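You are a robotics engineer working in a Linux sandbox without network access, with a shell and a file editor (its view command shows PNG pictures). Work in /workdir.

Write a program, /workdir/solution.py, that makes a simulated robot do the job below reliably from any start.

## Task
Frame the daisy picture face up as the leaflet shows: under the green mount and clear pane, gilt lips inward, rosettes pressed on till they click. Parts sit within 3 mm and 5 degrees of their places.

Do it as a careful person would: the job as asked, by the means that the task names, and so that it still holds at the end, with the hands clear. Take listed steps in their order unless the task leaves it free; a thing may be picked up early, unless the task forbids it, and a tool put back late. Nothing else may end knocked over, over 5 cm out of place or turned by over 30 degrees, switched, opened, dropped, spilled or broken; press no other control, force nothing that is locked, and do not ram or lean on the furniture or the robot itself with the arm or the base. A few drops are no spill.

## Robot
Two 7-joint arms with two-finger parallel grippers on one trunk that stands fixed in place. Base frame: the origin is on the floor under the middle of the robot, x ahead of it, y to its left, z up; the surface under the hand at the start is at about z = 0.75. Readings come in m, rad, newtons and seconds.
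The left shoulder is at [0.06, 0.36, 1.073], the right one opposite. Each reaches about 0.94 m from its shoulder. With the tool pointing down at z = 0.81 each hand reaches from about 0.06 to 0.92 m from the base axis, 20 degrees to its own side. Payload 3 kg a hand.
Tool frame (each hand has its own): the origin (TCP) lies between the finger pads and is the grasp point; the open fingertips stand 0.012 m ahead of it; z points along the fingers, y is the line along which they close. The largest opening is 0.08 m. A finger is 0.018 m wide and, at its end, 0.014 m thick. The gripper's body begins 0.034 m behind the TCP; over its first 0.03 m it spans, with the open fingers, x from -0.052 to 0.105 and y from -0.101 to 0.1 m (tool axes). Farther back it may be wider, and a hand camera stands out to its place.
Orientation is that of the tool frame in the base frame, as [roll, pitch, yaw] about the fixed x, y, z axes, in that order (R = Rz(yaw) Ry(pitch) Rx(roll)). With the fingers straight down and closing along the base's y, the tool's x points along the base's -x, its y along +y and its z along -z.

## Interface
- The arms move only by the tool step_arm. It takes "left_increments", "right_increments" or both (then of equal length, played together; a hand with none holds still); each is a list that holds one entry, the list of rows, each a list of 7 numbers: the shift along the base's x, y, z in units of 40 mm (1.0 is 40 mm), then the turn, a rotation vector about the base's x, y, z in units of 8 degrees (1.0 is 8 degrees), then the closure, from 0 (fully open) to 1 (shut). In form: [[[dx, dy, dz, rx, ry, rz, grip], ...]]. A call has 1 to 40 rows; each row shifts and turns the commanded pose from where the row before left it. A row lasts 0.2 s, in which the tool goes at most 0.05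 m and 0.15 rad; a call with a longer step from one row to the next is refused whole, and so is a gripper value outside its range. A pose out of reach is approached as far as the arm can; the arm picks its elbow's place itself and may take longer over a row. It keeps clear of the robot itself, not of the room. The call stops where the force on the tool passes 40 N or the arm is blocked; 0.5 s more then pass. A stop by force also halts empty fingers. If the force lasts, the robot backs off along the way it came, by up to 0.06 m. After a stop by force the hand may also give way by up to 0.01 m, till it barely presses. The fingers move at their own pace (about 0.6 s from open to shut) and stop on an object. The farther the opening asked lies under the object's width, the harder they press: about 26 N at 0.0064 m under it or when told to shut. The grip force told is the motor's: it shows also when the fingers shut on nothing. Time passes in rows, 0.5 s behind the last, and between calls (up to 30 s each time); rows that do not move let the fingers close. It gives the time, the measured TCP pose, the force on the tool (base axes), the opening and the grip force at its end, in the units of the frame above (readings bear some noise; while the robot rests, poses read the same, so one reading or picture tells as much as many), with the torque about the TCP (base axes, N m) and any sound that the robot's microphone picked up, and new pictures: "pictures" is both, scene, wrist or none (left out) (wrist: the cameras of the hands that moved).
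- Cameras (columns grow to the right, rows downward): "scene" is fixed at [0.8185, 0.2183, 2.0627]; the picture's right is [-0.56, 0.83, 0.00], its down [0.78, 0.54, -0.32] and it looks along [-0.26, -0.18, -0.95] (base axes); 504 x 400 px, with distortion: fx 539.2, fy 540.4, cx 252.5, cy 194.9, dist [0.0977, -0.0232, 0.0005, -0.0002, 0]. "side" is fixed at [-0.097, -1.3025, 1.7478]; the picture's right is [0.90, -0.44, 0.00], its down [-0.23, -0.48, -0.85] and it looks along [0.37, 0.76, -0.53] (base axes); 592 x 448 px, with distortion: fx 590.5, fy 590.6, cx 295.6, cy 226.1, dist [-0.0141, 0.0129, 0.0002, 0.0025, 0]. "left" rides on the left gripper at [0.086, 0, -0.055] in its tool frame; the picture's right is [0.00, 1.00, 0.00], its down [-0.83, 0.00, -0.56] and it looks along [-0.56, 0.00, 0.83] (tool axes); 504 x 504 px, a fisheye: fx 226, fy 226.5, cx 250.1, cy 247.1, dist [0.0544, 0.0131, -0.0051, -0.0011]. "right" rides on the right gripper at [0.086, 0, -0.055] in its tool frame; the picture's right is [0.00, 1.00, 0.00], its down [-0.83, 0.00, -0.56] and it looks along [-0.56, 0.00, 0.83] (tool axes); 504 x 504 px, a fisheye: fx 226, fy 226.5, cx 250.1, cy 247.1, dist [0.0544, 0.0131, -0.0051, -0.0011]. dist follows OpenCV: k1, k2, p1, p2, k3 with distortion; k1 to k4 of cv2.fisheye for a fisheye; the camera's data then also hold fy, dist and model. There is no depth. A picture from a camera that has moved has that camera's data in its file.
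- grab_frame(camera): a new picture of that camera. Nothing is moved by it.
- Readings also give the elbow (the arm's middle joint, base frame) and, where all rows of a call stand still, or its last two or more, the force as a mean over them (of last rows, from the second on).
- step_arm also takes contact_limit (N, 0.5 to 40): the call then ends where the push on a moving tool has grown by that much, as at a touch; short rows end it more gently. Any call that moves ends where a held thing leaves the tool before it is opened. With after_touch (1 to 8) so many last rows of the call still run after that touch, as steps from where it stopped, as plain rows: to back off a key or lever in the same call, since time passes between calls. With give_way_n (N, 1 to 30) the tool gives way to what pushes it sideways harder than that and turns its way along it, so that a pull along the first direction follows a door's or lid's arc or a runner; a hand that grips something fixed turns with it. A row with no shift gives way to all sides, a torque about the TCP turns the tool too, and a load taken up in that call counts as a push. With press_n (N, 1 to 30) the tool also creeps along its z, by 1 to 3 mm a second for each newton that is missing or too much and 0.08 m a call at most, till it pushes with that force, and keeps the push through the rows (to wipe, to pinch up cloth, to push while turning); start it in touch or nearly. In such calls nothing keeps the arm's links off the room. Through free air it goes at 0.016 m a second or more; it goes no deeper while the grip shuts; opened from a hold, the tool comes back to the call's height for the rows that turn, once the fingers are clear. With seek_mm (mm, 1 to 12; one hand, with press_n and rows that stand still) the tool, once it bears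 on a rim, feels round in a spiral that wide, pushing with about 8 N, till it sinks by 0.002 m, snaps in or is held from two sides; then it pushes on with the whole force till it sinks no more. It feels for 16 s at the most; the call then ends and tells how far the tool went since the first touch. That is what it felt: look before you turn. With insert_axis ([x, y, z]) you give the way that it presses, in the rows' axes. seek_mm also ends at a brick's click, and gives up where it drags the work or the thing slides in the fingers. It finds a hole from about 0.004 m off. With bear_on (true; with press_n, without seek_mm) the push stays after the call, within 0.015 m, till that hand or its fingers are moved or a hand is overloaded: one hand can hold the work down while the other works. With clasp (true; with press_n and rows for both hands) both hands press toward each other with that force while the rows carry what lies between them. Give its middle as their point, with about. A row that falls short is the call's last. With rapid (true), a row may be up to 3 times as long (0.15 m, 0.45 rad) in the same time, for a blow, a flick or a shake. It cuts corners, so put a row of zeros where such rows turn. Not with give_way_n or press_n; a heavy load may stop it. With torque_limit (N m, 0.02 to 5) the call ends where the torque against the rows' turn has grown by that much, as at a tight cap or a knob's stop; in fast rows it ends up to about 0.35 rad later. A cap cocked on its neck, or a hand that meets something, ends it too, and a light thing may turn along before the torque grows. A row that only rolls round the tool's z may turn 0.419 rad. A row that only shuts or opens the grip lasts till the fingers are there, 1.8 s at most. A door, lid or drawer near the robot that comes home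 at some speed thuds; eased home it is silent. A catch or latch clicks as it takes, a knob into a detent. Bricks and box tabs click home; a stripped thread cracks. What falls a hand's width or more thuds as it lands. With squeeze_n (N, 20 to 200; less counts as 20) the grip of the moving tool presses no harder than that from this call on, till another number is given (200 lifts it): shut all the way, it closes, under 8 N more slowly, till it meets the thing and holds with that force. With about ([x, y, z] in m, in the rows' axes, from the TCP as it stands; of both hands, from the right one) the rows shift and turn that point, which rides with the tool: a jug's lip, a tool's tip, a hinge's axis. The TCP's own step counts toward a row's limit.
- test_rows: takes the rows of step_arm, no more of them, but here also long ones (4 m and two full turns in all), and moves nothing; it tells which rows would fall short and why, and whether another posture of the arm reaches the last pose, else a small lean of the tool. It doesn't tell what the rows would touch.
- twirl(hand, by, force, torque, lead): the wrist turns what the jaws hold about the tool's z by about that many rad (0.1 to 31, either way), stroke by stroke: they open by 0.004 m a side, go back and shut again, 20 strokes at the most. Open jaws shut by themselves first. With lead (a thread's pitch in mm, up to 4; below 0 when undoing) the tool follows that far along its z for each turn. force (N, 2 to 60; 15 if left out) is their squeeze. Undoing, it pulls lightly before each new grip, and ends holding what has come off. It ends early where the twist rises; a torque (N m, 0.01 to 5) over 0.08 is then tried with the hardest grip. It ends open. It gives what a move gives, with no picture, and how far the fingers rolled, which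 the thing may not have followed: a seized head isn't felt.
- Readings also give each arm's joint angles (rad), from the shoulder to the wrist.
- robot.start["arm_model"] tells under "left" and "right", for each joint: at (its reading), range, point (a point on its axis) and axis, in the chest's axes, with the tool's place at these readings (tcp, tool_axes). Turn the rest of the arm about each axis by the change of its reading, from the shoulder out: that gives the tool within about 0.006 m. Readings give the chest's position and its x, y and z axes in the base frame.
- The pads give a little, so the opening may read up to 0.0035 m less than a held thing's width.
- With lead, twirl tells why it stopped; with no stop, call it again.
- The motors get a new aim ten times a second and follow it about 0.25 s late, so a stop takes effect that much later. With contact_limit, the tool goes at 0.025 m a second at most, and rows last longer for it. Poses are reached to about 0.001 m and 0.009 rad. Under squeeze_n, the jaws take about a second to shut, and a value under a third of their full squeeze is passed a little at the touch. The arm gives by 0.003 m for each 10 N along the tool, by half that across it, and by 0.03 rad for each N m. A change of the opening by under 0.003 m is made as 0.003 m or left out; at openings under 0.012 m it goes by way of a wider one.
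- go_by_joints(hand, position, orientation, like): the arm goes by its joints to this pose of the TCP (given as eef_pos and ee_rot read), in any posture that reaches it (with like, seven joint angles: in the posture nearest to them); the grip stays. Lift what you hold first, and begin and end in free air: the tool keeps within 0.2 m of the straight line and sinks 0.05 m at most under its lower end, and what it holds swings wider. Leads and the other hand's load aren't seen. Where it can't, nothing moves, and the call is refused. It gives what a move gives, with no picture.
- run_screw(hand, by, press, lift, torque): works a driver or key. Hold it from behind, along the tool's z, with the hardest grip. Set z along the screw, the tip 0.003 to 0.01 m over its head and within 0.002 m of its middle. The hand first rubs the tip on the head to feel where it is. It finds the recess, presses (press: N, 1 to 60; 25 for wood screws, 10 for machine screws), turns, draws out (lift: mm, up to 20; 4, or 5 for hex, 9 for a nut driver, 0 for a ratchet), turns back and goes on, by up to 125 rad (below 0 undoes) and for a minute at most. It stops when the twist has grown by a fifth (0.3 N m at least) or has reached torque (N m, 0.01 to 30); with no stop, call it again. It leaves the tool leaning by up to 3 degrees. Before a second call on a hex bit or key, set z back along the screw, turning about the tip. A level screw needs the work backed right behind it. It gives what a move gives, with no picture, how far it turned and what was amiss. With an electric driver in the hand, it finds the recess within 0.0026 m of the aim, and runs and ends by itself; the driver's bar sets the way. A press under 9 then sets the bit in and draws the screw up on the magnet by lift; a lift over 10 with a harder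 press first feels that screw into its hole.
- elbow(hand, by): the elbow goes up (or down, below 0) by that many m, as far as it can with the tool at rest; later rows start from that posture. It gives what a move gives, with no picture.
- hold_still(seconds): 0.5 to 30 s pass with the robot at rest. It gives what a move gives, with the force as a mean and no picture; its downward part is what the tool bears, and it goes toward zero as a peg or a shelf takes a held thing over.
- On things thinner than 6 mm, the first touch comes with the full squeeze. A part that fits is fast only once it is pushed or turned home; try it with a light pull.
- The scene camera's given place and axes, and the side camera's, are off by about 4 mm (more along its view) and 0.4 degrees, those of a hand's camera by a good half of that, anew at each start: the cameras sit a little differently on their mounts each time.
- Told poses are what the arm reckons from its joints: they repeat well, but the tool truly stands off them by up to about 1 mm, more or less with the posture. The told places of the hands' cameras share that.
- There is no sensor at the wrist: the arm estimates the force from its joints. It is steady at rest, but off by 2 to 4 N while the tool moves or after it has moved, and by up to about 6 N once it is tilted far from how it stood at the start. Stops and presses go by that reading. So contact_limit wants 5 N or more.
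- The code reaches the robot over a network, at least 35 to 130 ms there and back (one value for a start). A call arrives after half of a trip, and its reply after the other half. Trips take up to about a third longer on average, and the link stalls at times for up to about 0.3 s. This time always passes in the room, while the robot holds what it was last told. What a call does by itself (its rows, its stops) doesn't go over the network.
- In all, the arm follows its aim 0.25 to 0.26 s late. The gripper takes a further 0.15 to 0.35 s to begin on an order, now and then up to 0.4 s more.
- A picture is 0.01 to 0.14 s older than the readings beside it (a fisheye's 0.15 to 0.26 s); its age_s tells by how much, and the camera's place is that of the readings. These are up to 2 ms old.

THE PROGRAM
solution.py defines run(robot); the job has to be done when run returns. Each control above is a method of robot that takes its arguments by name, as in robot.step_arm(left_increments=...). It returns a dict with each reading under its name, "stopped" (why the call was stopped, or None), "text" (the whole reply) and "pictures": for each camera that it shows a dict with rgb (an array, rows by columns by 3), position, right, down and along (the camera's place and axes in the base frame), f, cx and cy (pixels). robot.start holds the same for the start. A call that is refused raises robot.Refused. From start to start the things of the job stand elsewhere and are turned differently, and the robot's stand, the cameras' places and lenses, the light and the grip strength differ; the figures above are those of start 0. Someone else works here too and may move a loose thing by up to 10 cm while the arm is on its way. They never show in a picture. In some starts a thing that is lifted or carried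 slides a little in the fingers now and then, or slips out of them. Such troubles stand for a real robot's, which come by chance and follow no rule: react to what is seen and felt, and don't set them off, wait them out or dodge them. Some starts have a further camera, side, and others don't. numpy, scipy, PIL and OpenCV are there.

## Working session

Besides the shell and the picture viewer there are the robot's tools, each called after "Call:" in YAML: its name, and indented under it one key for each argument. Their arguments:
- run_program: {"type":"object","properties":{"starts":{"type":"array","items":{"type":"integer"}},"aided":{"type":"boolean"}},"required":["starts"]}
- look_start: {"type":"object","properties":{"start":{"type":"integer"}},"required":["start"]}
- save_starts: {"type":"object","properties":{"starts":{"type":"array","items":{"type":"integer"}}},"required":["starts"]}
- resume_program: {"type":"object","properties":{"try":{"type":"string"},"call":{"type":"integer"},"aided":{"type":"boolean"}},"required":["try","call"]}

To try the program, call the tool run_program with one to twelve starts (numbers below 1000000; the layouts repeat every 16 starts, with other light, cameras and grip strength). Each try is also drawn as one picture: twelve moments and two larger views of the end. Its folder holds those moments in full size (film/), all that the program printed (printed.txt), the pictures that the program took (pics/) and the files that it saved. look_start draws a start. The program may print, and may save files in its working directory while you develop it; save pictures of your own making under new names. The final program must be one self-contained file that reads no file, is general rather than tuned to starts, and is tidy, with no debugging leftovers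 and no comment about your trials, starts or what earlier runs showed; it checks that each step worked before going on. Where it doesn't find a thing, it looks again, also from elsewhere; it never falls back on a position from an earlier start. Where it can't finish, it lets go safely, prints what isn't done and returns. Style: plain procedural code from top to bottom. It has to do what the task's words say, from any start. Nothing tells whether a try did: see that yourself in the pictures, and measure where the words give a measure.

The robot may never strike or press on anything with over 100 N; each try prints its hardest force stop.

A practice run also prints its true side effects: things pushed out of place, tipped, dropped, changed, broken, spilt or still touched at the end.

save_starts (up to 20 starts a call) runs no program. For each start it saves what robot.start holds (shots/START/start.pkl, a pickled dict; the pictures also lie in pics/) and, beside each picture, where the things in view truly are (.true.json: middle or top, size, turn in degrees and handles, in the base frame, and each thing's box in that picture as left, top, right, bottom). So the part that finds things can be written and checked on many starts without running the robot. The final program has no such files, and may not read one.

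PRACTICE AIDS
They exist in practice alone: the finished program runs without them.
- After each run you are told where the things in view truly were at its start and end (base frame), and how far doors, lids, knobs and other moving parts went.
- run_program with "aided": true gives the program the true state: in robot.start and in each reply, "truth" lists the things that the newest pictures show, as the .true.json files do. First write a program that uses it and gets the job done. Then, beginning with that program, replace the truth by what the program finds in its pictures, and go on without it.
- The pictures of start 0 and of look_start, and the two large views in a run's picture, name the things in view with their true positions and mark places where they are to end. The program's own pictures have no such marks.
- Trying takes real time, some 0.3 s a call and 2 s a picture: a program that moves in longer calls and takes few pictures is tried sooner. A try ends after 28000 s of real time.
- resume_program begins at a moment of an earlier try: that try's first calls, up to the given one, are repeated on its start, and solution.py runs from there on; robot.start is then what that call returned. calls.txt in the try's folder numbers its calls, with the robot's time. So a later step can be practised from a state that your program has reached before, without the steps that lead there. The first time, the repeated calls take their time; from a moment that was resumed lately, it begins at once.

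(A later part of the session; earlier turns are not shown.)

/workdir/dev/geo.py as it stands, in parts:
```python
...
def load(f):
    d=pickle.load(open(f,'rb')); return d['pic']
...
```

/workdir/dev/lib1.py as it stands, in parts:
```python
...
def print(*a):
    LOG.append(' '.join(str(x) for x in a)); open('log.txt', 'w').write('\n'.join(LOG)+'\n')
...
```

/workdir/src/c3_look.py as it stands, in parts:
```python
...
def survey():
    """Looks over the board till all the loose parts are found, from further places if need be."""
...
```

```bash
cd /workdir && cat src/f_job.py dev/trace.py dev/x10.py; cat /tmp/ed.py; cat dev/show.sh; cat dev/vt.py
```

```text
# ---------------------------------------------------------------- the rails and the rosettes

def pick_up(plan):
    """Takes the part and lifts it; gives the height to carry it at."""
    hand, part, grasp = plan['hand'], plan['part'], plan['grasp']
    position, attitude = grasp['position'], (grasp['yaw'], 0, 0)
    set_opening(hand, approach_opening(part['kind']))
    above = np.array([*position[:2], part['p'][2] + half_height(part) + TIP + 0.006])
    travel(hand, above + 0.015 * UP, grasp['yaw'])
    move(hand, (above, attitude), step=0.005, contact_limit=8)
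    settle(hand, above, attitude)
    move(hand, (position, attitude), step=0.003, contact_limit=8)
    if tool(hand)[0][2] > position[2] + 0.002:
        raise Setback(f"the fingers met something beside the {part['kind']}")
    set_opening(hand, 0)
    if abs(width_held(hand) - SIZE[part['kind']][1]) > 0.004:
        set_opening(hand, approach_opening(part['kind']))
        raise Setback(f"the fingers did not shut on the {part['kind']}")
    plan['grasp'] = grasp = dict(grasp, position=np.array([*position[:2], tool(hand)[0][2]]))
    height = carry_height(part, grasp)
    shift(hand, (height - position[2]) * UP, step=0.01)
    return height


def carry(hand, position, yaw, height):
    """Takes what the hand holds to over a place."""
    move(hand, *route(tool(hand)[0], attitude_of(hand)[0], np.array([*position[:2], height]), yaw, height), step=0.025)


def let_go(hand, kind):
    set_opening(hand, approach_opening(kind))
    shift(hand, 0.035 * UP, step=0.012)


def set_down(hand, kind, position, yaw, height):
    carry(hand, position, yaw, height)
    move(hand, (position + 0.01 * UP, (yaw, 0, 0)), step=0.008)
    move(hand, (position - 0.002 * UP, (yaw, 0, 0)), step=0.0015, contact_limit=5)
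    let_go(hand, kind)


def lay_down(plan):
    """Lays a part flat on a free spot of the board."""
    part, height = plan['part'], pick_up(plan)
    goal, yaw = carried_to(part, plan['grasp'], plan['point'], plan['turn'])
    set_down(plan['hand'], part['kind'], goal + (half_height(part) - SIZE[part['kind']][2] / 2) * UP, yaw, height)
    part.update(p=plan['point'], R=turned(plan['turn'] + heading(part['R'][:, 0])), seen_by=set())


def drag(plan):
    part, grasp = plan['part'], plan['grasp']
    slide(plan['hand'], grasp['position'] - TIP * UP, [plan['point'] - part['p']], grasp['yaw'], plan['opening'])
    part.update(p=plan['point'], seen_by=set())


def lower_rail(plan, held):
    """Lowers one end between the corner blocks, draws it up to its block, levels the rail and sets it on its pins."""
    hand, seat, length = plan['hand'], plan['seat'], SIZE[plan['part']['kind']][0]
    centre, axes = from_frame(seat[:3]), turned(frame_yaw() + seat[3])
    end = 1 if held[1][:, 0] @ held[0] <= 0 else -1
    heel = np.array([end * length / 2, 0, -0.007])

    def pose(gap, height, raised=0.0):
        tilted = axes @ turned(0, end * np.degrees(raised / length))
        return hand_for(held, centre + axes @ (heel + [end * (0.0005 - gap), 0, height]) - tilted @ heel, tilted)

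    move(hand, pose(0.0045, PEG + 0.004, 0.013), step=0.005, turn=3)
    settle(hand, *pose(0.0045, PEG + 0.004, 0.013))
    if not comes_down(hand, pose(0.0045, BLOCK - 0.003, 0.013), 0.002):
        return False
    move(hand, pose(-0.0015, BLOCK - 0.003, 0.013), pose(-0.0015, BLOCK - 0.003), pose(0.0005, BLOCK - 0.004), step=0.0015, turn=1)
    lowest = max(0.0, len(SHEETS) * SHEET[2] + 0.0005 - (pose(0.0005, 0)[0][2] - TIP - level(0)))
    return comes_down(hand, pose(0.0005, lowest), 0.001)


def press_rosette(plan, held):
    """Sets the rosette on its peg and presses it till it clicks."""
    hand = plan['hand']
    attitude = (attitude_of(hand)[0], 0, 0)
    position = from_frame(plan['seat'][:3]) - tool_axes(attitude) @ held[0]
    state['clicked'] = False
    move(hand, (position + 0.012 * UP, attitude), step=0.005)
    settle(hand, position + 0.012 * UP, attitude)
    move(hand, (position - 0.002 * UP, attitude), step=0.001, contact_limit=6)
    if not state['clicked']:
        play(hand, [[0.0] * 6 + [1.0]] * 5, press_n=28, seek_mm=4)
    return state['clicked']


def put_on(plan):
    """Brings a part to its seat and feels that it is down; one that will not go on is put back."""
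    hand, part, kind, seat = plan['hand'], plan['part'], plan['part']['kind'], plan['seat']
    height = pick_up(plan)
    position, yaw = carried_to(part, plan['grasp'], plan['point'], plan['turn'])
    for _ in range(3):
        carry(hand, position, yaw, height)
        if (press_rosette if kind == 'rosette' else lower_rail)(plan, look_at_held(plan)):
            break
    else:
        set_down(hand, kind, plan['grasp']['position'], plan['grasp']['yaw'], height)
        raise Setback(f'the {kind} does not go on')
    let_go(hand, kind)
    if abs(feel_height(hand, from_frame(seat[:3]) + SIZE[kind][2] / 2 * UP, yaw)) > 0.002:
        raise Setback(f'the {kind} is not down on its seat')
    state['free'][kind].remove(seat)
    state['loose'] = [other for other in state['loose'] if other is not part]


def fit_next(kind):
    """Takes one step toward seating the parts of one kind."""
    plan = choose(kind)
    state['failed'].append((plan['hand'], plan['grasp']))
    if plan['hand'] in plan['part']['seen_by']:
        plan['action'](plan)
        untwist()
    else:
        look_at_part(plan['hand'], plan['part'], plan['grasp'])
    state['failed'].pop()


# ---------------------------------------------------------------- the job

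def withdraw():
    """Sets down whatever is still held, lets go and takes the hands away."""
    for hand in HANDS:
        if state['parked'][hand]:
            continue
        try:
            if state['opening'][hand] == 0 and width_held(hand) > 0.001:
                shift(hand, (level(TABLE) + TIP - tool(hand)[0][2]) * UP, step=0.004, contact_limit=5)
                set_opening(hand, width_held(hand) + 0.008)
            park(hand)
        except (Setback, state['robot'].Refused) as setback:
            print('While withdrawing:', setback)


def still_to_do():
    sheets = [name for name, _ in SHEETS[state['laid']:]]
    return sheets + [kind for kind, seats in state['free'].items() for _ in seats]


def next_step():
    if 'right' not in state['frames']:
        find_frame('right')
    elif 'left' not in state['frames']:
        find_frame('left')
    elif state['upset']:
        check_frame()
        state.update(upset=False, surveyed=False)
    elif state['laid'] < len(SHEETS):
        put_in_sheet()
        untwist()
    elif not state['surveyed']:
        survey()
        untwist()
    else:
        fit_next(still_to_do()[0])


def work():
    """Goes on step by step, looking afresh after each setback, till the job is done or too much has gone wrong."""
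    setbacks = 0
    for _ in range(MOST_STEPS):
        if not still_to_do() or setbacks > MOST_SETBACKS:
            return
        try:
            next_step()
        except (Setback, state['robot'].Refused) as setback:
            print('Setback:', setback)
            setbacks += 1
            state['upset'] = True
            withdraw()


def run(robot):
    state.update(robot=robot, reading=robot.start, opening=dict.fromkeys(HANDS, WIDE), parked=dict.fromkeys(HANDS, False),
                 clicked=False, mount={}, board_colour={}, frame=None, frames={}, laid=0, surveyed=False, upset=False,
                 loose=[], failed=[], free={kind: list(seats) for kind, seats in SEATS.items()})
    work()
    withdraw()
    print('Not put in place: ' + ', '.join(still_to_do()) if still_to_do() else 'The picture is framed.')


# ---- development only
import pickle, sys, copy
LOG = []
def note(*a):
    LOG.append('%6.1f ' % state['reading']['clock'] + ' '.join(str(x) for x in a)); open('log.txt', 'w').write('\n'.join(LOG)+'\n')
def mm(x): return np.round(np.asarray(x)*1000, 1).tolist()
def caller(skip=('look_from', 'wrapper', 'snap', 'shift', 'move', 'comes_down')):
    f = sys._getframe(2)
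    while f.f_code.co_name in skip or f.f_code.co_name.startswith(('<', 'after_')): f = f.f_back
    return f.f_code.co_name
def desc(p): return '%s %s yaw %.0f lean %.0f sh %.2f' % (p['kind'], mm(to_frame(p['p'])), heading(p['R'][:, 0]), lean(p), p.get('share', 0))
def wrap(name, before=None, after=None):
    inner = globals()[name]
    def wrapper(*a, **k):
        if before: before(*a, **k)
        try: r = inner(*a, **k)
        except Exception as e:
            if not getattr(e, 'noted', 0): e.noted = 1; note('RAISE', name, repr(e)[:200])
            raise
        if after: after(r, *a, **k)
        return r
    globals()[name] = wrapper
_play = play
def play(hand, rows, **options):
    try: return _play(hand, rows, **options)
    finally:
        r = state['reading']
        extra = [l[:110] for l in r['text'].split('\n') if not any(l.startswith(k) for k in ('clock', 'stops so', 'left_', 'right_', 'chest', 'left joints', 'right joints')) and 'as much as was asked' not in l]
        if extra: note('   TEXT', caller(), extra)
NPIC = [0]
def snap(hand):
    state['reading'] = state['robot'].hold_still(seconds=0.5)
    r = state['robot'].grab_frame(camera=hand)
    keep = {k: copy.deepcopy(v) for k, v in state.items() if k not in ('robot', 'reading', 'debug')}
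    pickle.dump(dict(pic=r['pictures'][hand], hand=hand, reading={k: v for k, v in state['reading'].items() if k not in ('pictures', 'truth')}, truth=r.get('truth'), state=keep), open('%03d_%s.pkl' % (NPIC[0], caller()), 'wb')); NPIC[0] += 1
    return make_view(hand, r['pictures'][hand])
def after_move(r, hand, *way, **k):
    if 'contact_limit' in k and caller() != 'feel_height': note('   touch' if r else '   free', caller(), mm(tool(hand)[0]-way[-1][0]), state['reading'][hand+'_contact_force'])
wrap('move', after=after_move)
wrap('feel_height', after=lambda r, *a: note('  felt', mm(r)))
wrap('find_frame', after=lambda r, h: note('frame', h, mm(state['frame'][0]), '%.2f' % frame_yaw(), mm(state['mount'][h][:3])))
wrap('follow_frame', before=lambda *a: globals().update(F0=state['frame']), after=lambda r, *a: note('  follow', mm(state['frame'][0]-F0[0]), '%.2f' % frame_yaw(), len(state['debug'][1])))
wrap('find_racked_sheet', after=lambda r, s: note('racked', r is not None and (mm(to_frame(r[0])), round(lean({'R': r[1]}), 1))))
wrap('survey', after=lambda r: note('survey', *['\n         '+desc(p) for p in state['loose']]))
wrap('look_at_part', after=lambda r, h, p, g: note('close', h, desc(p)))
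wrap('look_at_held', after=lambda r, pl: note('  held', mm(r[0]), 'vs plan', mm(r[0]-tool_axes((pl['grasp']['yaw'], 0, 0)).T@(pl['part']['p']-pl['grasp']['position'])), np.round(Rotation.from_matrix(DOWN@r[1]).as_euler('ZYX', degrees=True), 1)))
for _n in ('put_on', 'lay_down', 'drag'):
    wrap(_n, before=lambda pl, _n=_n: note('PLAN', _n, pl['hand'], pl['part']['kind'], pl.get('seat'), mm(pl['grasp']['position']-pl['part']['p']), round(pl['grasp']['yaw']), round(wrapped(pl['turn']))))
wrap('next_step')
wrap('run', after=lambda r, robot: note('END', still_to_do()))
def arm_follows(hand, way):
    t = state['robot'].test_rows(**{hand + '_increments': [rows_through(hand, way, 1.0, 60)]})['text']
    if 'fall short' in t: note('   refused', hand, mm(way[-1][0]), np.round(way[-1][1]), len(way), t[t.find('(') :][:90].replace('\n', ' '))
    return 'fall short' not in t
# drop test: lets each rail and rosette go once, at a random row of its carry
import random
_play3 = play
DROP = {'done': set()}
def play(hand, rows, **options):
    if 'rng' not in DROP: DROP['rng'] = random.Random(int(state['robot'].start['pictures']['scene']['rgb'].sum()))
    key = len(still_to_do())
    if caller() == 'carry' and key not in DROP['done'] and state['opening'][hand] == 0:
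        DROP['done'].add(key); k = DROP['rng'].randrange(len(rows)); w = width_held(hand) + 0.005
        rows = rows[:k] + [r[:6] + [1 - w / WIDE] for r in (rows + [[0.0] * 7] * 4)[k:k + 4]]
        _play3(hand, rows)
        state['reading'] = state['robot'].hold_still(seconds=1.5)
        p = tool(hand)[0]; t = [t for t in state['robot'].grab_frame(camera=hand).get('truth') or [] if 'rail' in t['name'] or 'rosette' in t['name']]
        t = [t for t in t if still_to_do()[0].split()[0] in t['name']]
        t = min(t, key=lambda t: np.linalg.norm((t['centre'] - p)[:2])) if t else None
        note('DROPPED', still_to_do()[0], 'at', np.round(to_frame(p) * 1e3), '->', t and (np.round(to_frame(t['centre']) * 1e3), t['yaw'], t['tilt']))
        raise Setback('dropped')
    return _play3(hand, rows, **options)
MOST_SETBACKS = 13
_work = work
def work():
    import builtins
    globals()['print'] = lambda *a: None if 'dropped' in str(a[-1]) else builtins.print(*a)
    _work()
def sub(fn,a,b):
    fn='/workdir/src/'+fn; s=open(fn).read(); assert s.count(a)==1,(fn,a,s.count(a)); open(fn,'w').write(s.replace(a,b))
def redef(fn,name,text):
    import re
    fn='/workdir/src/'+fn; s=open(fn).read()
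    m=re.search(r'^def %s\(.*?(?=\n\n\n\S|\n*\Z)'%name,s,re.S|re.M); assert m,(fn,name)
    open(fn,'w').write(s[:m.start()]+text.strip('\n')+s[m.end():])
grep -v "  free\|dropped')\|refused\|follow" runs/$1/log.txt | awk -v a=$2 -v b=$3 '{ if ($1+0>0) t=$1+0; if (t>=a && t<=b) print }' | sed 's/array(//g; s/  */ /g' | cut -c1-140
import pickle,glob,sys,time
for f in ('a_head','b_motion','c1_vision','c2_find','c3_look','d_plan','e_sheets','f_job'):
    try: exec(open(f'/workdir/src/{f}.py').read())
    except FileNotFoundError: pass
np.set_printoptions(suppress=True,linewidth=200)
KIND={'long frame rail':'long rail','short frame rail':'short rail','corner rosette':'rosette'}
def reset():
    state.update(mount={h:np.zeros(6) for h in HANDS},loose=[]); state.update(board_colour={},frames={},laid=0,free={k:list(v) for k,v in SEATS.items()})
def loadv(fn,bal=True):
    d=pickle.load(open(fn,'rb')); state['reading']=d['reading']; v=make_view(d['hand'],d['pic']); v['d']=d; v['fn']=fn
    return balance(v) if bal else v
def trueB(v):
    t=[t for t in v['d']['truth'] if t['name']=='frame back']
    return np.array([*t[0]['centre'][:2],0.768]) if t else None
def draw(v,traced=None,k=2):
    im=cv2.resize(np.ascontiguousarray(v['picture']['rgb'][:,:,::-1]),None,fx=k,fy=k,interpolation=cv2.INTER_CUBIC)
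    for w,pts,found,pl in traced or state['debug'][0]:
        if w is not v or not len(pts): continue
        u,vv,_=pixels(v,pts)
        for a,b,f in zip(u,vv,found): cv2.circle(im,(int((a+.5)*k*4-2),int((b+.5)*k*4-2)),5,(0,255,0) if f else (0,0,255),-1,cv2.LINE_AA,2)
    return im
def calibrate(run,hand):
    fs=[f for f in sorted(glob.glob(run+'/*_calib.pkl')) if pickle.load(open(f,'rb'))['hand']==hand]
    B=trueB(loadv(fs[0],False)); state['frame']=(B+[0.003,-0.003,0],np.eye(3))
    vs=[loadv(f) for f in fs]
    state['frame'],sup=fit(vs,[(SHAPE['back'],*state['frame'])],fixtures(),(0.01,0.01,1e-5,0.01,0.01,3),(14,7,3,2),(0.004,0.5))
    return vs,B,sup
```

```bash
cd /workdir && cat src/e_sheets.py
```

```text
# ---------------------------------------------------------------- the sheets
# A sheet's edges are named by the turn from the frame's axes to axes whose y points out through that edge.
# What the hand holds is given as the pose, in the tool's axes, of the sheet's middle with the held edge's axes.

CLEAR_HEIGHT, BITE, STEEPEST = RACK + 0.012, 0.018, 57


def half_sizes(edge):
    """Half of a sheet's size along an edge and across it."""
    return SHEET[:2] / 2 if edge % 180 == 0 else SHEET[1::-1] / 2


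def lowest_corner(middle, axes, edge):
    return middle[2] - np.abs(axes[2, :2]) @ half_sizes(edge)


def over_pocket(held, edge, x, y, z, slope, skew=0.0):
    """The hand's pose when the leading corner of the held sheet is so far from its place in the pocket."""
    (along, across), pocket = half_sizes(edge), turned(frame_yaw() + edge)
    axes = pocket @ turned(skew, 0, slope)
    corner = state['frame'][0] + pocket @ [along + x, y - across - PLAY, state['laid'] * SHEET[2] + z]
    return hand_for(held, corner + axes @ [-along, across, 0], axes)


def way_to_pocket(hand, held, edge, position, attitude):
    """Waypoints that bring the lifted sheet over the frame, and only there turn it to its slope."""
    goal, goal_attitude = over_pocket(held, edge, 0, 0.025, PEG + 0.008, SLOPE)
    start_attitude, goal_attitude = unwound(hand, position, attitude), unwound(hand, goal, goal_attitude)
    middle, goal_middle = position + tool_axes(attitude) @ held[0], goal + tool_axes(goal_attitude) @ held[0]
    way = []
    for share in np.linspace(0, 1, 7):
        attitude = start_attitude + share * (goal_attitude - start_attitude)
        axes = tool_axes(attitude)
        rise = level(CLEAR_HEIGHT) - lowest_corner(goal_middle, axes @ held[1], edge) if share else middle[2] - goal_middle[2]
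        way.append((goal_middle + max(rise, 0) * UP - axes @ held[0], attitude))
    return way + [(goal, goal_attitude)]


def under_sheet(held, edge, slope):
    """The hand's pose and opening when its lower finger bears the raised edge of a sheet that stands in the pocket."""
    across, pocket, fallen = half_sizes(edge)[1], turned(frame_yaw() + edge), 39 - slope
    grip, facing = -held[0] @ held[1][:, 0], np.sign(-held[1][0, 0])
    axes, opening = pocket @ tool_axes((0, 0, 0.3 * fallen - 46)), min(WIDE, 0.024 + 0.004 * fallen)
    foot = np.array([grip, 0.0005 - across - PLAY, state['laid'] * SHEET[2]])
    point = state['frame'][0] + pocket @ (foot + 2 * across * turned(0, 0, slope)[:, 1])
    return point - axes @ [0, opening / 2, 0.0003 * fallen - 0.004], attitude_from(axes * (facing, facing, 1)), opening


def stand_in_pocket(hand, held, edge):
    """Stands the held sheet's lower edge in the pocket's far end, one corner first; tells whether nothing was in the way."""
    def pose(x, y, z, skew):
        return over_pocket(held, edge, x, y, z, SLOPE, skew)

    move(hand, pose(-0.004, 0.02, 0.012, -4), step=0.008)
    if not comes_down(hand, pose(-0.004, 0.013, 0.0035, -4), 0.003):
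        return False
    settle(hand, *pose(-0.004, 0.013, 0.0035, -4))
    move(hand, pose(-0.004, 0.0025, 0.0035, -4), pose(0.002, 0.0025, 0.0035, -4), pose(0.002, 0.0025, 0.0035, 0),
         pose(0, 0.0015, 0.003, 0), pose(0, 0, 0.0015, 0), step=0.002, turn=1)
    return True


def let_down(hand, held, edge):
    """Lowers the raised edge of the sheet that stands in the pocket on one finger, and draws that finger out."""
    set_opening(hand, 0.012)
    over_pins = min(0.004, 0.2 * abs(held[0] @ held[1][:, 0]))
    last = np.degrees((0.0205 + over_pins) / (2 * half_sizes(edge)[1]))
    move(hand, *[under_sheet(held, edge, slope) for slope in np.linspace(39, last, 17)], step=0.02)
    outward = turned(frame_yaw() + edge)[:, 1]
    shift(hand, 0.012 * outward, step=0.001)
    shift(hand, 0.06 * UP - 0.01 * outward)
    move(hand, (from_frame([0, 0, 0.09]) + 0.03 * outward, (attitude_of(hand)[0], 0, 0)))


def take_from_rack(middle, axes):
    """Lifts a sheet out of its slot by the middle of its top edge and leans it back; gives how it is held."""
    top, attitude = middle - axes[:, 1] * SHEET[1] / 2 + SHEET[1] * UP, (frame_yaw(), 0, 0)
    set_opening('left', 0.034)
    travel('left', top + (TIP + 0.01) * UP, frame_yaw())
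    settle('left', top + (TIP + 0.01) * UP, attitude)
    if not comes_down('left', (top - 0.012 * UP, attitude), 0.005):
        raise Setback('the fingers met something over the sheet')
    set_opening('left', 0)
    check_sheet_held('left')
    position, hand_axes = tool('left')
    held = hand_axes.T @ [*(top - position)[:2] * (1, 0), top[2] - position[2] - SHEET[1] / 2], DOWN @ turned(0, 0, 90)
    lifted = position + (level(CLEAR_HEIGHT) + SHEET[1] - top[2]) * UP
    move('left', (lifted, attitude), (lifted, (frame_yaw(), 0, -22)), step=0.008, turn=4)
    return held


def check_sheet_held(hand):
    if not 0.0006 < width_held(hand) < 0.004:
        raise Setback('the fingers did not shut on the sheet')


def scoop(middle, axes, edge, offset, facing, angle, bite):
    """A way to take a fallen sheet by an edge with fingers that stand steeper than the sheet by an angle.

    The lower finger raises the edge till the sheet has swung into line with the fingers, which then shut.
    """
    across, hand_axes = half_sizes(edge)[1], axes @ tool_axes((0, 0, angle - 90))
    attitude, foot = attitude_from(hand_axes * (facing, facing, 1)), middle + axes @ [offset, -across, 0]

    def bearing(share, opening, short=0.0):
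        rim = foot + (2 * across - 0.002) * axes @ turned(0, 0, share * angle)[:, 1]
        return rim + hand_axes @ [0, short - opening / 2, np.interp(share, (0.5, 1), (bite, BITE)) - TIP], attitude, opening

    swing = [bearing(share, min(WIDE, 0.012 + 0.002 * (1 - share) * angle)) for share in np.linspace(0, 1, 7)]
    own = (tool_axes((0, 0, -90)) * (facing, facing, 1)).T
    held = own @ [-offset, BITE - TIP - across, 0], own
    hung, shut = tool_axes(attitude), bearing(1, SHEET[2])
    rise = max(level(CLEAR_HEIGHT) - lowest_corner(shut[0] + hung @ held[0], hung @ own, edge), 0.005)
    beside, _, opening = bearing(0, swing[0][2], 0.006)
    drawn_back = beside - 0.05 * hand_axes[:, 2]
    approach = [(point, attitude, opening) for point in (np.array([*drawn_back[:2], level(0.29)]), drawn_back, beside)]
    return {'held': held, 'approach': approach, 'swing': swing + [(shut[0] + rise * UP, attitude, SHEET[2])]}


def passes(way, others):
    """Whether the hand stays clear of some bodies along waypoints (position, attitude, opening)."""
    for start, end in zip(way, way[1:]):
        for share in np.linspace(1, 0, int(np.linalg.norm(end[0] - start[0]) / 0.02) + 2):
            position, axes = start[0] + share * (end[0] - start[0]), tool_axes(end[1] if share > 0.5 else start[1])
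            jaws = fingers_at(SHAPE['jaw'], position, axes, end[2])
            if not (clear_of(jaws, others, 0.001) and clear_of([(SHAPE['hand'], position, axes)], others, 0.006)):
                return False
    return True


def around_sheets():
    return fixtures() + [back(), board(), (SHAPE['pins'], *state['frame'])] + waiting_sheets()


def scoops(middle, axes, sure=True):
    """The scoops for which the hand has room, least askew first, each with a hand and the pocket's edge to go to.

    A steep finger pushes a sheet away, so a scoop is sure only if the finger lies flat enough or the sheet is stopped.
    """
    room = around_sheets()
    options = [(edge, share * half_sizes(edge)[0], facing, angle, bite) for edge in (0, 90, 180, 270) for facing in (1, -1)
               for share in (0, 0.3, -0.3, 0.6, -0.6, 0.85, -0.85) for angle in range(0, 66, 6) for bite in (BITE, 0.012, 0.007)]
    stopped = {edge: slides_to(middle, axes, middle, -0.005 * (axes @ turned(edge))[:, 1] * (1, 1, 0), 0.0005) is None
               for edge in (0, 90, 180, 270)}
    for edge, *option in sorted(options, key=lambda option: option[3] + 300 * abs(option[1]) - 2500 * option[4]):
        plan = scoop(middle, axes @ turned(edge), edge, *option)
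        position, attitude, _ = plan['swing'][0]
        plan['grasp'] = {'position': position, 'yaw': attitude[0]}
        steep = abs(tool_axes(attitude)[2, 1]) < np.cos(np.radians(STEEPEST)) and not stopped[edge]
        if (sure and steep) or tool_axes(attitude)[2, 2] > -0.3 or not (passes(plan['approach'][::-1], room) and passes(plan['swing'], room)):
            continue
        for hand, goal in (('left', 0), ('right', 90), ('left', 90), ('right', 180)):
            fitting = (edge - goal) % (360 if state['laid'] == 0 else 180) == 0
            if fitting and not times_failed(hand, plan['grasp']):
                laying = [(*pose, SHEET[2]) for pose in way_to_pocket(hand, plan['held'], goal, *plan['swing'][-1][:2])]
                laying += [under_sheet(plan['held'], goal, slope) for slope in (39, 22, 7)]
                wrist = max(abs(wrist_turn(hand, point, turn[0])) for point, turn, _ in (laying[0], laying[-1]))
                if wrist < 140 and passes(plan['swing'][-1:] + laying[:-1], room):
                    plan['option'] = [edge, *np.round(option, 3).tolist(), steep, stopped[edge]]  # DEV
                    yield dict(plan, hand=hand, edge=goal, way=plan['approach'] + plan['swing'] + laying)


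def take_fallen(plan):
    hand, measured_in = plan['hand'], state['frame'][0]
    call_on(hand)
    offset = state['frame'][0] - measured_in
    high, near, beside, *swing, lifted = ((position + offset, *rest) for position, *rest in plan['approach'] + plan['swing'])
    move(hand, high)
    move(hand, (near[0] + 0.02 * UP, *near[1:]), step=0.02)
    move(hand, near, beside, step=0.005, contact_limit=9)
    if np.linalg.norm(tool(hand)[0] - beside[0]) > 0.003:
        move(hand, near, high, step=0.02)
        raise Setback('the fingers met something beside the fallen sheet')
    move(hand, swing[0], step=0.002)
    move(hand, *swing[1:], step=0.002)
    if 'tell' in globals(): tell('swung', hand)  # DEV
    set_opening(hand, 0)
    note('  swung', mm(width_held(hand)))  # DEV
    move(hand, lifted[:2], step=0.004)
    check_sheet_held(hand)


def bring_to_pocket(hand, held, edge):
    move(hand, *way_to_pocket(hand, held, edge, tool(hand)[0], attitude_of(hand)), step=0.02, turn=4)
    for _ in range(3):
        held = look_at_held_sheet(hand, held, edge)
        if stand_in_pocket(hand, held, edge):
            break
        move(hand, over_pocket(held, edge, 0, 0.025, PEG + 0.008, SLOPE), step=0.008)
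    let_down(hand, held, edge)


def slides_to(middle, axes, spot, by, inset):
    """The pose in which a sheet ends when it is pressed at a spot and slid along, or None if it would catch on something."""
    steps, pressed = int(np.linalg.norm(by) / 0.002) + 1, spot - middle
    for step in range(steps):
        middle = middle + by / steps
        (middle, axes), lifted = resting(middle, axes, 0.9 * pressed, inset)
        if lifted > (0.001 + 0.003 * np.hypot(*axes[:2, 2]) if step else 0.004):
            return None
    return resting(middle, axes, np.zeros(3), inset)[0]


def in_pocket(middle, axes, slack=0.003):
    square = abs(wrapped(heading(axes[:, 0]) - frame_yaw())) < 2.5
    return square and np.linalg.norm(to_frame(middle) - [0, 0, (state['laid'] + 0.5) * SHEET[2]]) < slack


def lies_flat():
    """Feels on both sides whether the sheet is down in the pocket."""
    top = (state['laid'] + 1) * SHEET[2]
    felt = [feel_height('left', from_frame([x, y, top]), frame_yaw()) for x, y in ((0.052, -0.02), (-0.052, 0.02))]
    return np.abs(felt).max() < 0.0014 and np.mean(felt) > -0.001


def low_edge(middle, axes):
    """A spot for the fingertips by a sheet's lowest edge, and the way out through that edge."""
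    edge = max((0, 90, 180, 270), key=lambda edge: -(axes @ turned(edge))[2, 1] * half_sizes(edge)[1])
    outward = (axes @ turned(edge))[:, 1]
    return middle + (half_sizes(edge)[1] - 0.01) * outward, outward


def slidings(middle, axes, path, opening):
    """The ways in which a hand has room to slide a sheet by its lowest edge."""
    spot, outward = low_edge(middle, axes)
    for hand, yaw in ((hand, heading(outward) + turn) for hand in HANDS for turn in (180, 0)):
        way = [(spot + step + (TIP + 0.006) * UP, (yaw, 0, 0), opening) for step in (0.2 * UP, 0 * UP, path[-1])]
        grasp = {'position': spot + path[-1], 'yaw': yaw}
        if (abs(wrist_turn(hand, spot, yaw)) < 150 and not times_failed(hand, grasp) and passes(way, around_sheets())
                and clear_of([(SHAPE['hand'], way[1][0], tool_axes(way[1][1]))], [next_sheet(middle, axes)], 0.004)):
            yield {'hand': hand, 'way': way, 'grasp': grasp, 'slide': (spot, path, yaw, opening)}


def pushes_home(middle, axes):
    """Ways to slide a sheet that lies on the frame into the pocket, wiggling its corners into their notches."""
    (spot, outward), by = low_edge(middle, axes), (state['frame'][0] - middle) * (1, 1, 0)
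    end = slides_to(middle, axes, spot, by, 0.004) if np.linalg.norm(by) < 0.08 else None
    if end is not None and in_pocket(*end):
        wiggle = [(-0.005, 0.0025), (-0.003, -0.0025)] if by @ outward > 0.006 else []
        yield from slidings(middle, axes, [by + turned(heading(outward)) @ [*off, 0] for off in wiggle + [(0.002, 0)]], 0)


def nudges(middle, axes):
    """Ways to slide a fallen sheet to where it can be scooped up or pushed home."""
    for distance in (0.015, 0.03, 0.05, 0.07):
        for direction in (180, 90, -90, 135, -135, 0, 45, -45):
            by = distance * turned(heading(axes[:, 0]) + direction)[:, 0]
            end = slides_to(middle, axes, low_edge(middle, axes)[0], by, 0.0015)
            if end is None or to_frame(end[0])[0] < min(-0.08, to_frame(middle)[0]):
                continue
            onto_others = by @ state['frame'][1][:, 1] > 0.005 and reaches_into(edge_points([next_sheet(*end)]), waiting_sheets(), 0.003)
            if not onto_others and (any(pushes_home(*end)) or any(scoops(*end))):
                yield from slidings(middle, axes, [by], 0.04)


def first_feasible(plans):
    """The first of some plans that the arm can follow; it is not tried a second time."""
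    for plan in islice(plans, 25):
        if arm_follows(plan['hand'], plan['way']):
            state['failed'].append((plan['hand'], plan['grasp']))
            return plan
    return None


def recover_sheet():
    """Brings a sheet that has fallen into the pocket, unless it lies there already."""
    for _ in range(5):
        pose = find_fallen_sheet()
        if pose is None or (in_pocket(*pose, 0.007) and lies_flat()):
            return
        park('left')
        plan = (first_feasible(pushes_home(*pose)) or first_feasible(scoops(*pose)) or first_feasible(nudges(*pose))
                or first_feasible(scoops(*pose, sure=False)))
        if plan is None:
            raise Setback('there is no way to take the fallen sheet')
        note('  plan', plan['hand'], *([mm(plan['slide'][1]), round(plan['slide'][2]), plan['slide'][3]] if 'slide' in plan else [plan['edge'], plan['option'], np.round(plan['swing'][0][1])]))  # DEV
        if 'slide' not in plan:
            take_fallen(plan)
            bring_to_pocket(plan['hand'], plan['held'], plan['edge'])
            return
        slide(plan['hand'], *plan['slide'])
        check_frame()
    raise Setback('the fallen sheet does not slide to where it can be taken')


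def check_sheet_laid():
    """Feels that the sheet lies flat in the pocket and sees that it is not turned out of the notches."""
    call_on('left')
    name, top = SHEETS[state['laid']][0], (state['laid'] + 1) * SHEET[2]
    if not lies_flat():
        raise Setback(f'the {name} does not lie flat in the pocket')
    set_opening('left', WIDE)
    view, middle = look_from('left', from_frame([0.02, 0, 0.09]), frame_yaw()), from_frame([0, 0, top - SHEET[2] / 2])
    for yaw in frame_yaw() + np.array([6, -6]):
        (_, axes), share = fit([view], [next_sheet(middle, turned(yaw))], fixtures() + [back()], (0.001, 0.001, *[FIRM] * 3, 1), (5, 3, 2))
        note('  twist', '%.1f %.2f' % (heading(axes[:, 0]) - frame_yaw(), share))  # DEV
        if share > 0.75 and not in_pocket(middle, axes):
            raise Setback(f'the {name} lies askew in the pocket')
    return view


def put_in_sheet():
    call_on('left')
    pose = find_racked_sheet(SHEETS[state['laid']][1])
    if pose is None:
        recover_sheet()
    else:
        bring_to_pocket('left', take_from_rack(*pose), 0)
    view = check_sheet_laid()
    state['laid'] += 1
    follow_frame(view, [])
```

```bash
cd /workdir && ls runs | tail -25; ls runs/044_start1 | head -80; cat dev/at.py dev/x4.py dev/x7.py; cat dev/t24.py; python3 - <<'E'
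import pickle,glob
f=sorted(glob.glob('runs/044_start1/*survey.pkl'))[-1]
d=pickle.load(open(f,'rb'))
for t in d['truth']: print(t)
E
```

```text
038_start15
039_start118
040_start15
041_start118
042_start14
043_start119
043_start120
043_start121
043_start123
043_start124
043_start125
043_start126
043_start127
043_start128
043_start129
043_start130
043_start131
044_start0
044_start1
044_start2
044_start3
044_start4
044_start5
044_start6
044_start7
000_find_frame.pkl
001_find_frame.pkl
002_find_frame.pkl
003_find_frame.pkl
004_find_frame.pkl
005_find_frame.pkl
006_find_frame.pkl
007_find_frame.pkl
008_find_racked_sheet.pkl
009_look_at_held_sheet.pkl
010_check_sheet_laid.pkl
011_find_racked_sheet.pkl
012_look_at_held_sheet.pkl
013_check_sheet_laid.pkl
014_find_racked_sheet.pkl
015_look_at_held_sheet.pkl
016_check_sheet_laid.pkl
017_survey.pkl
018_survey.pkl
019_survey.pkl
020_survey.pkl
021_survey.pkl
022_look_at_part.pkl
023_look_at_part.pkl
024_check_frame.pkl
025_check_frame.pkl
026_survey.pkl
027_survey.pkl
028_survey.pkl
029_survey.pkl
030_survey.pkl
031_look_at_part.pkl
032_look_at_part.pkl
033_look_at_held.pkl
034_look_at_part.pkl
035_look_at_part.pkl
036_check_frame.pkl
037_check_frame.pkl
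038_survey.pkl
039_survey.pkl
040_survey.pkl
041_survey.pkl
042_survey.pkl
043_look_at_part.pkl
044_look_at_part.pkl
045_check_frame.pkl
046_check_frame.pkl
047_survey.pkl
048_survey.pkl
049_survey.pkl
050_survey.pkl
051_survey.pkl
052_look_at_part.pkl
053_look_at_part.pkl
054_look_at_part.pkl
055_look_at_part.pkl
056_check_frame.pkl
057_check_frame.pkl
058_survey.pkl
059_survey.pkl
060_survey.pkl
061_survey.pkl
062_survey.pkl
063_look_at_part.pkl
064_look_at_part.pkl
065_look_at_held.pkl
066_look_at_part.pkl
067_look_at_part.pkl
068_check_frame.pkl
069_check_frame.pkl
070_survey.pkl
071_survey.pkl
072_survey.pkl
073_survey.pkl
074_survey.pkl
075_look_at_part.pkl
076_look_at_part.pkl
077_look_at_held.pkl
078_look_at_part.pkl
079_look_at_part.pkl
# at.py run:picture[:things] ...: prepares resumes at those pictures
import sys,glob,pickle
for a in sys.argv[1:]:
    run,n=a.split(':')[:2]
    f=glob.glob('runs/%s/%03d_*.pkl'%(run,int(n)))[0]; t=pickle.load(open(f,'rb'))['reading']['clock']
    calls=[l.split() for l in open('runs/%s/calls.txt'%run) if 'grab_frame' in l]
    c=min((c for c in calls if float(c[1])>=t-0.06),key=lambda c:float(c[1])); print(run,'call',c[0],f)
open('dev/moment','w').write('\n'.join(a.replace(':',' ') for a in sys.argv[1:]))
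# resume harness: loads the state saved with the last pictures of a try
import glob, json
def load_moment(robot, run, last):
    fs = [f for f in sorted(glob.glob('/workdir/runs/%s/*.pkl' % run)) if int(f.split('/')[-1][:3]) <= last][-3:]
    views = []
    for f in fs:
        d = pickle.load(open(f, 'rb')); state.update(d['state'], reading=d['reading'], robot=robot); state.setdefault('upset', False)
        views.append(balance(make_view(d['hand'], d['pic'])))
    state['reading'] = robot.hold_still(seconds=0.5)
    return views
def tell(what, hand=None):
    r = state['robot'].grab_frame(camera='scene')
    name = ('finished daisy picture', 'window mount', 'acrylic pane')[min(state['laid'], 2)]
    t = [(mm(to_frame(t['centre'])), t['yaw'], t['tilt'], t['foot_top_z']) for t in r.get('truth') or [] if t['name'] == name]
    print(what, t, *([mm(width_held(hand)), state['reading'][hand + '_contact_force']] if hand else []))
def watch(hand, point, yaw):
    state['parked'][hand] = False
    move(hand, (point, (yaw, 0, 0), WIDE))
def tell(what, hand=None):
    r = state['robot'].grab_frame(camera=hand or 'scene')
    name = ('finished daisy picture', 'window mount', 'acrylic pane')[min(state['laid'], 2)]
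    t = [(mm(to_frame(t['centre'])), t['yaw'] + 90, t['tilt'], mm(np.subtract(t['foot_top_z'], level(0)))) for t in r.get('truth') or [] if t['name'] == name]
    if t: print(what, *t[0], *([mm(to_frame(tool(hand)[0])), mm(width_held(hand))] if hand else []))
def moment_of(robot):
    def off(line):
        d = pickle.load(open(glob.glob('/workdir/runs/%s/%03d_*.pkl' % (line[0], int(line[1])))[0], 'rb'))['reading']
        return abs(d['clock'] - robot.start['clock']) + 100 * np.abs(np.subtract(d['left_eef_pos'], robot.start['left_eef_pos'])).sum()
    return min((l.split() for l in open('/workdir/dev/moment')), key=off)
# goes on from a saved moment till so many things are placed
def run(robot):
    def off(line):
        d = pickle.load(open(glob.glob('/workdir/runs/%s/%03d_*.pkl' % (line[0], int(line[1])))[0], 'rb'))['reading']
        return abs(d['clock'] - robot.start['clock']) + 100 * np.abs(np.subtract(d['left_eef_pos'], robot.start['left_eef_pos'])).sum()
    name, last, *more = min((l.split() for l in open('/workdir/dev/moment')), key=off)
    load_moment(robot, name, int(last)); state['failed'] = []
    goal = len(still_to_do()) - int(more[0] if more else 1)
    full = globals()['still_to_do']
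    globals()['still_to_do'] = lambda: full() if len(full()) > goal else []
    globals()['MOST_SETBACKS'] = 2
    work(); withdraw()
    print('\n'.join(l[:130] for l in LOG if not any(k in l for k in ('  free', 'follow', 'racked False', 'refused', 'twist')))[-1500:])
exec(open('dev/vt.py').read())
import copy
ims=[]
for run in ('044_start5','044_start1','044_start4','044_start3'):
    L=[]
    for f in sorted(glob.glob('runs/'+run+'/*look_at*.pkl')):
        d=pickle.load(open(f,'rb'))
        for t in d['truth'] or []:
            if 'rail' in t['name'] and t['tilt']>30:
                a=turned(t['yaw'])[:,0]*SIZE[KIND[t['name']]][0]/2
                for e in (1,-1):
                    end=np.array(t['centre'])+e*a; r=d['pic']['position']-end; dist=np.linalg.norm(r); face=r@a*e/np.linalg.norm(a)/dist
                    if face>0.25 and dist<0.2: L.append((dist/face,f,end,dist,t))
    for _,f,end,dist,t in sorted(L,key=lambda x:x[0])[:3]:
        d=pickle.load(open(f,'rb')); state.update(copy.deepcopy(d['state'])); v=loadv(f); u,w,ok=pixels(v,end); h=int(226*0.022/dist)
        if not ok: continue
        im=cv2.copyMakeBorder(np.ascontiguousarray(v['picture']['rgb'][:,:,::-1]),200,200,200,200,0)[int(w)+200-h:int(w)+200+h,int(u)+200-h:int(u)+200+h]
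        im=cv2.resize((255*(im/255.)**0.55).astype(np.uint8),(300,300),interpolation=cv2.INTER_CUBIC); cv2.putText(im,'%s %s t%d'%(run[9:],f.split('/')[-1][:16],t['tilt']),(2,12),0,0.45,(0,255,255)); ims.append(im)
ims=ims[:10]; ims+=[ims[0]*0]*(-len(ims)%5)
cv2.imwrite('/tmp/a.png',np.vstack([np.hstack(ims[i:i+5]) for i in range(0,len(ims),5)]))
{'name': 'frame back', 'centre': [0.525, 0.021, 0.775], 'size': [0.2, 0.16, 0.026], 'yaw': -90.0, 'tilt': 0, 'foot_top_z': [0.762, 0.788]}
{'name': 'finished daisy picture', 'centre': [0.525, 0.02, 0.769], 'size': [0.168, 0.128, 0.002], 'yaw': -90.0, 'tilt': 0, 'foot_top_z': [0.768, 0.77]}
{'name': 'window mount', 'centre': [0.525, 0.02, 0.771], 'size': [0.168, 0.128, 0.002], 'yaw': -90.0, 'tilt': 0, 'foot_top_z': [0.77, 0.772]}
{'name': 'acrylic pane', 'centre': [0.526, 0.02, 0.773], 'size': [0.168, 0.128, 0.002], 'yaw': -90.0, 'tilt': 0, 'foot_top_z': [0.772, 0.774]}
{'name': 'long frame rail', 'centre': [0.594, 0.021, 0.775], 'size': [0.155, 0.022, 0.014], 'yaw': -90.0, 'tilt': 0, 'foot_top_z': [0.768, 0.782]}
{'name': 'long frame rail', 'centre': [0.456, 0.02, 0.775], 'size': [0.155, 0.022, 0.014], 'yaw': 90.0, 'tilt': 0, 'foot_top_z': [0.768, 0.782]}
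{'name': 'short frame rail', 'centre': [0.525, -0.068, 0.775], 'size': [0.115, 0.022, 0.014], 'yaw': -180.0, 'tilt': 0, 'foot_top_z': [0.768, 0.782]}
{'name': 'short frame rail', 'centre': [0.525, 0.11, 0.775], 'size': [0.115, 0.022, 0.014], 'yaw': 0.0, 'tilt': 0, 'foot_top_z': [0.768, 0.782]}
{'name': 'corner rosette', 'centre': [0.5, 0.075, 0.78], 'size': [0.03, 0.03, 0.012], 'yaw': 109.0, 'tilt': 180, 'foot_top_z': [0.774, 0.786]}
{'name': 'corner rosette', 'centre': [0.47, 0.087, 0.8], 'size': [0.03, 0.03, 0.012], 'yaw': -69.0, 'tilt': 4, 'foot_top_z': [0.793, 0.807]}
{'name': 'corner rosette', 'centre': [0.47, 0.089, 0.788], 'size': [0.03, 0.03, 0.012], 'yaw': -158.0, 'tilt': 0, 'foot_top_z': [0.782, 0.794]}
{'name': 'corner rosette', 'centre': [0.456, -0.069, 0.789], 'size': [0.03, 0.03, 0.012], 'yaw': -131.0, 'tilt': 0, 'foot_top_z': [0.783, 0.795]}
{'name': 'framing drawing board', 'centre': [0.615, 0.021, 0.773], 'size': [0.66, 0.52, 0.046], 'yaw': -90.0, 'tilt': 0, 'foot_top_z': [0.75, 0.795]}
{'name': 'daisy card set', 'centre': [0.64, -0.657, 0.759], 'size': [0.078, 0.055, 0.018], 'yaw': -93.0, 'tilt': 0, 'foot_top_z': [0.75, 0.768]}
{'name': 'leaflet', 'centre': [0.772, 0.021, 0.895], 'size': [0.42, 0.193, 0.265], 'yaw': -90.0, 'tilt': 0, 'foot_top_z': [0.762, 1.028]}
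```

```bash
cd /workdir && for s in 0 1 2 3 4 5 6 7; do echo "== $s"; grep DROPPED runs/044_start$s/log.txt | sed 's/array(//g; s/  */ /g' | cut -c1-150; done
```

```text
== 0
 348.4 DROPPED long rail at [ 70. -10. 46.] -> ([69., 0., 7.]), -90.0, 0)
 468.2 DROPPED long rail at [ 20. -89. 52.] -> ([ 25., -80., 14.]), -134.0, 9)
 600.1 DROPPED short rail at [ -27. -133. 46.] -> ([ -36., -145., 6.]), -133.0, 4)
 726.7 DROPPED short rail at [-49. -54. 46.] -> ([-57., -89., 20.]), -60.0, 0)
 863.9 DROPPED rosette at [-69. -90. 54.] -> ([-71., -88., 22.]), 93.0, 0)
1003.5 DROPPED rosette at [-136. -30. 55.] -> ([-112., -35., -1.]), 100.0, 0)
1313.1 DROPPED rosette at [-110. -90. 63.] -> ([-110., -90., -0.]), 132.0, 0)
== 1
 338.2 DROPPED long rail at [ 21. -90. 48.] -> ([ 30., -80., 14.]), -123.0, 41)
 521.4 DROPPED long rail at [ 10. -150. 51.] -> ([ 7., -153., 1.]), 179.0, 43)
 750.7 DROPPED short rail at [ -24. -156. 47.] -> ([ -30., -171., 0.]), -124.0, 0)
 865.9 DROPPED short rail at [-50. -13. 48.] -> ([-63., -38., 20.]), 43.0, 0)
 979.5 DROPPED rosette at [-90. -91. 53.] -> ([-149., -95., -1.]), -132.0, 0)
1106.1 DROPPED rosette at [-71. 90. 53.] -> ([-127., 85., -0.]), 98.0, 180)
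== 2
 339.4 DROPPED long rail at [ 11. -105. 47.] -> ([ -2., -186., 0.]), -92.0, 0)
 771.2 DROPPED long rail at [70. -0. 46.] -> ([68., 1., 6.]), -89.0, 0)
1019.8 DROPPED short rail at [ -28. -161. 47.] -> ([ -36., -177., -0.]), -113.0, 0)
1139.2 DROPPED short rail at [ -90. -179. 47.] -> ([ -98., -231., -0.]), -70.0, 0)
1275.9 DROPPED rosette at [-70. -90. 54.] -> ([-129., -88., -1.]), -85.0, 180)
== 3
 346.8 DROPPED long rail at [69. -1. 47.] -> ([102., -0., 0.]), -91.0, 180)
== 4
 350.7 DROPPED long rail at [ -24. -130. 48.] -> ([ 31., -201., 1.]), 94.0, 43)
== 5
 392.0 DROPPED long rail at [ 17. -64. 47.] -> ([ 16., -148., 8.]), -92.0, 12)
 513.8 DROPPED long rail at [ 19. -149. 47.] -> ([ 18., -146., 7.]), -116.0, 5)
 664.5 DROPPED short rail at [ -5. -107. 46.] -> ([ -17., -148., 1.]), 169.0, 43)
 835.7 DROPPED short rail at [ -14. -149. 53.] -> ([ -14., -151., 11.]), -112.0, 39)
== 6
 435.9 DROPPED long rail at [ 20. -21. 47.] -> ([ 16., -87., 12.]), -91.0, 9)
 553.7 DROPPED long rail at [69. -0. 60.] -> ([66., 0., 11.]), -88.0, 6)
 744.8 DROPPED short rail at [ -40. -193. 46.] -> ([ -56., -235., 0.]), -90.0, 0)
 870.2 DROPPED short rail at [ -70. -117. 47.] -> ([ -91., -156., 1.]), -87.0, 43)
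== 7
 357.8 DROPPED long rail at [70. 1. 47.] -> ([25., -0., 12.]), -90.0, 0)
 491.6 DROPPED long rail at [ -3. -209. 47.] -> ([ 17., -276., -0.]), 95.0, 0)
 612.0 DROPPED short rail at [ -39. -192. 47.] -> ([ -56., -236., 1.]), -90.0, 0)
 750.7 DROPPED short rail at [-68. -60. 47.] -> ([-107., -76., -0.]), 83.0, 0)
 875.1 DROPPED rosette at [20. 90. 54.] -> ([ 22., 128., -0.]), 94.0, 0)
 996.5 DROPPED rosette at [-70. -90. 54.] -> ([-118., -46., -0.]), -90.0, 0)
1125.2 DROPPED rosette at [ -34. -189. 54.] -> ([ -52., -257., -0.]), -106.0, 0)
1250.9 DROPPED rosette at [-136. 70. 54.] -> ([-121., 69., 1.]), -91.0, 0)
```

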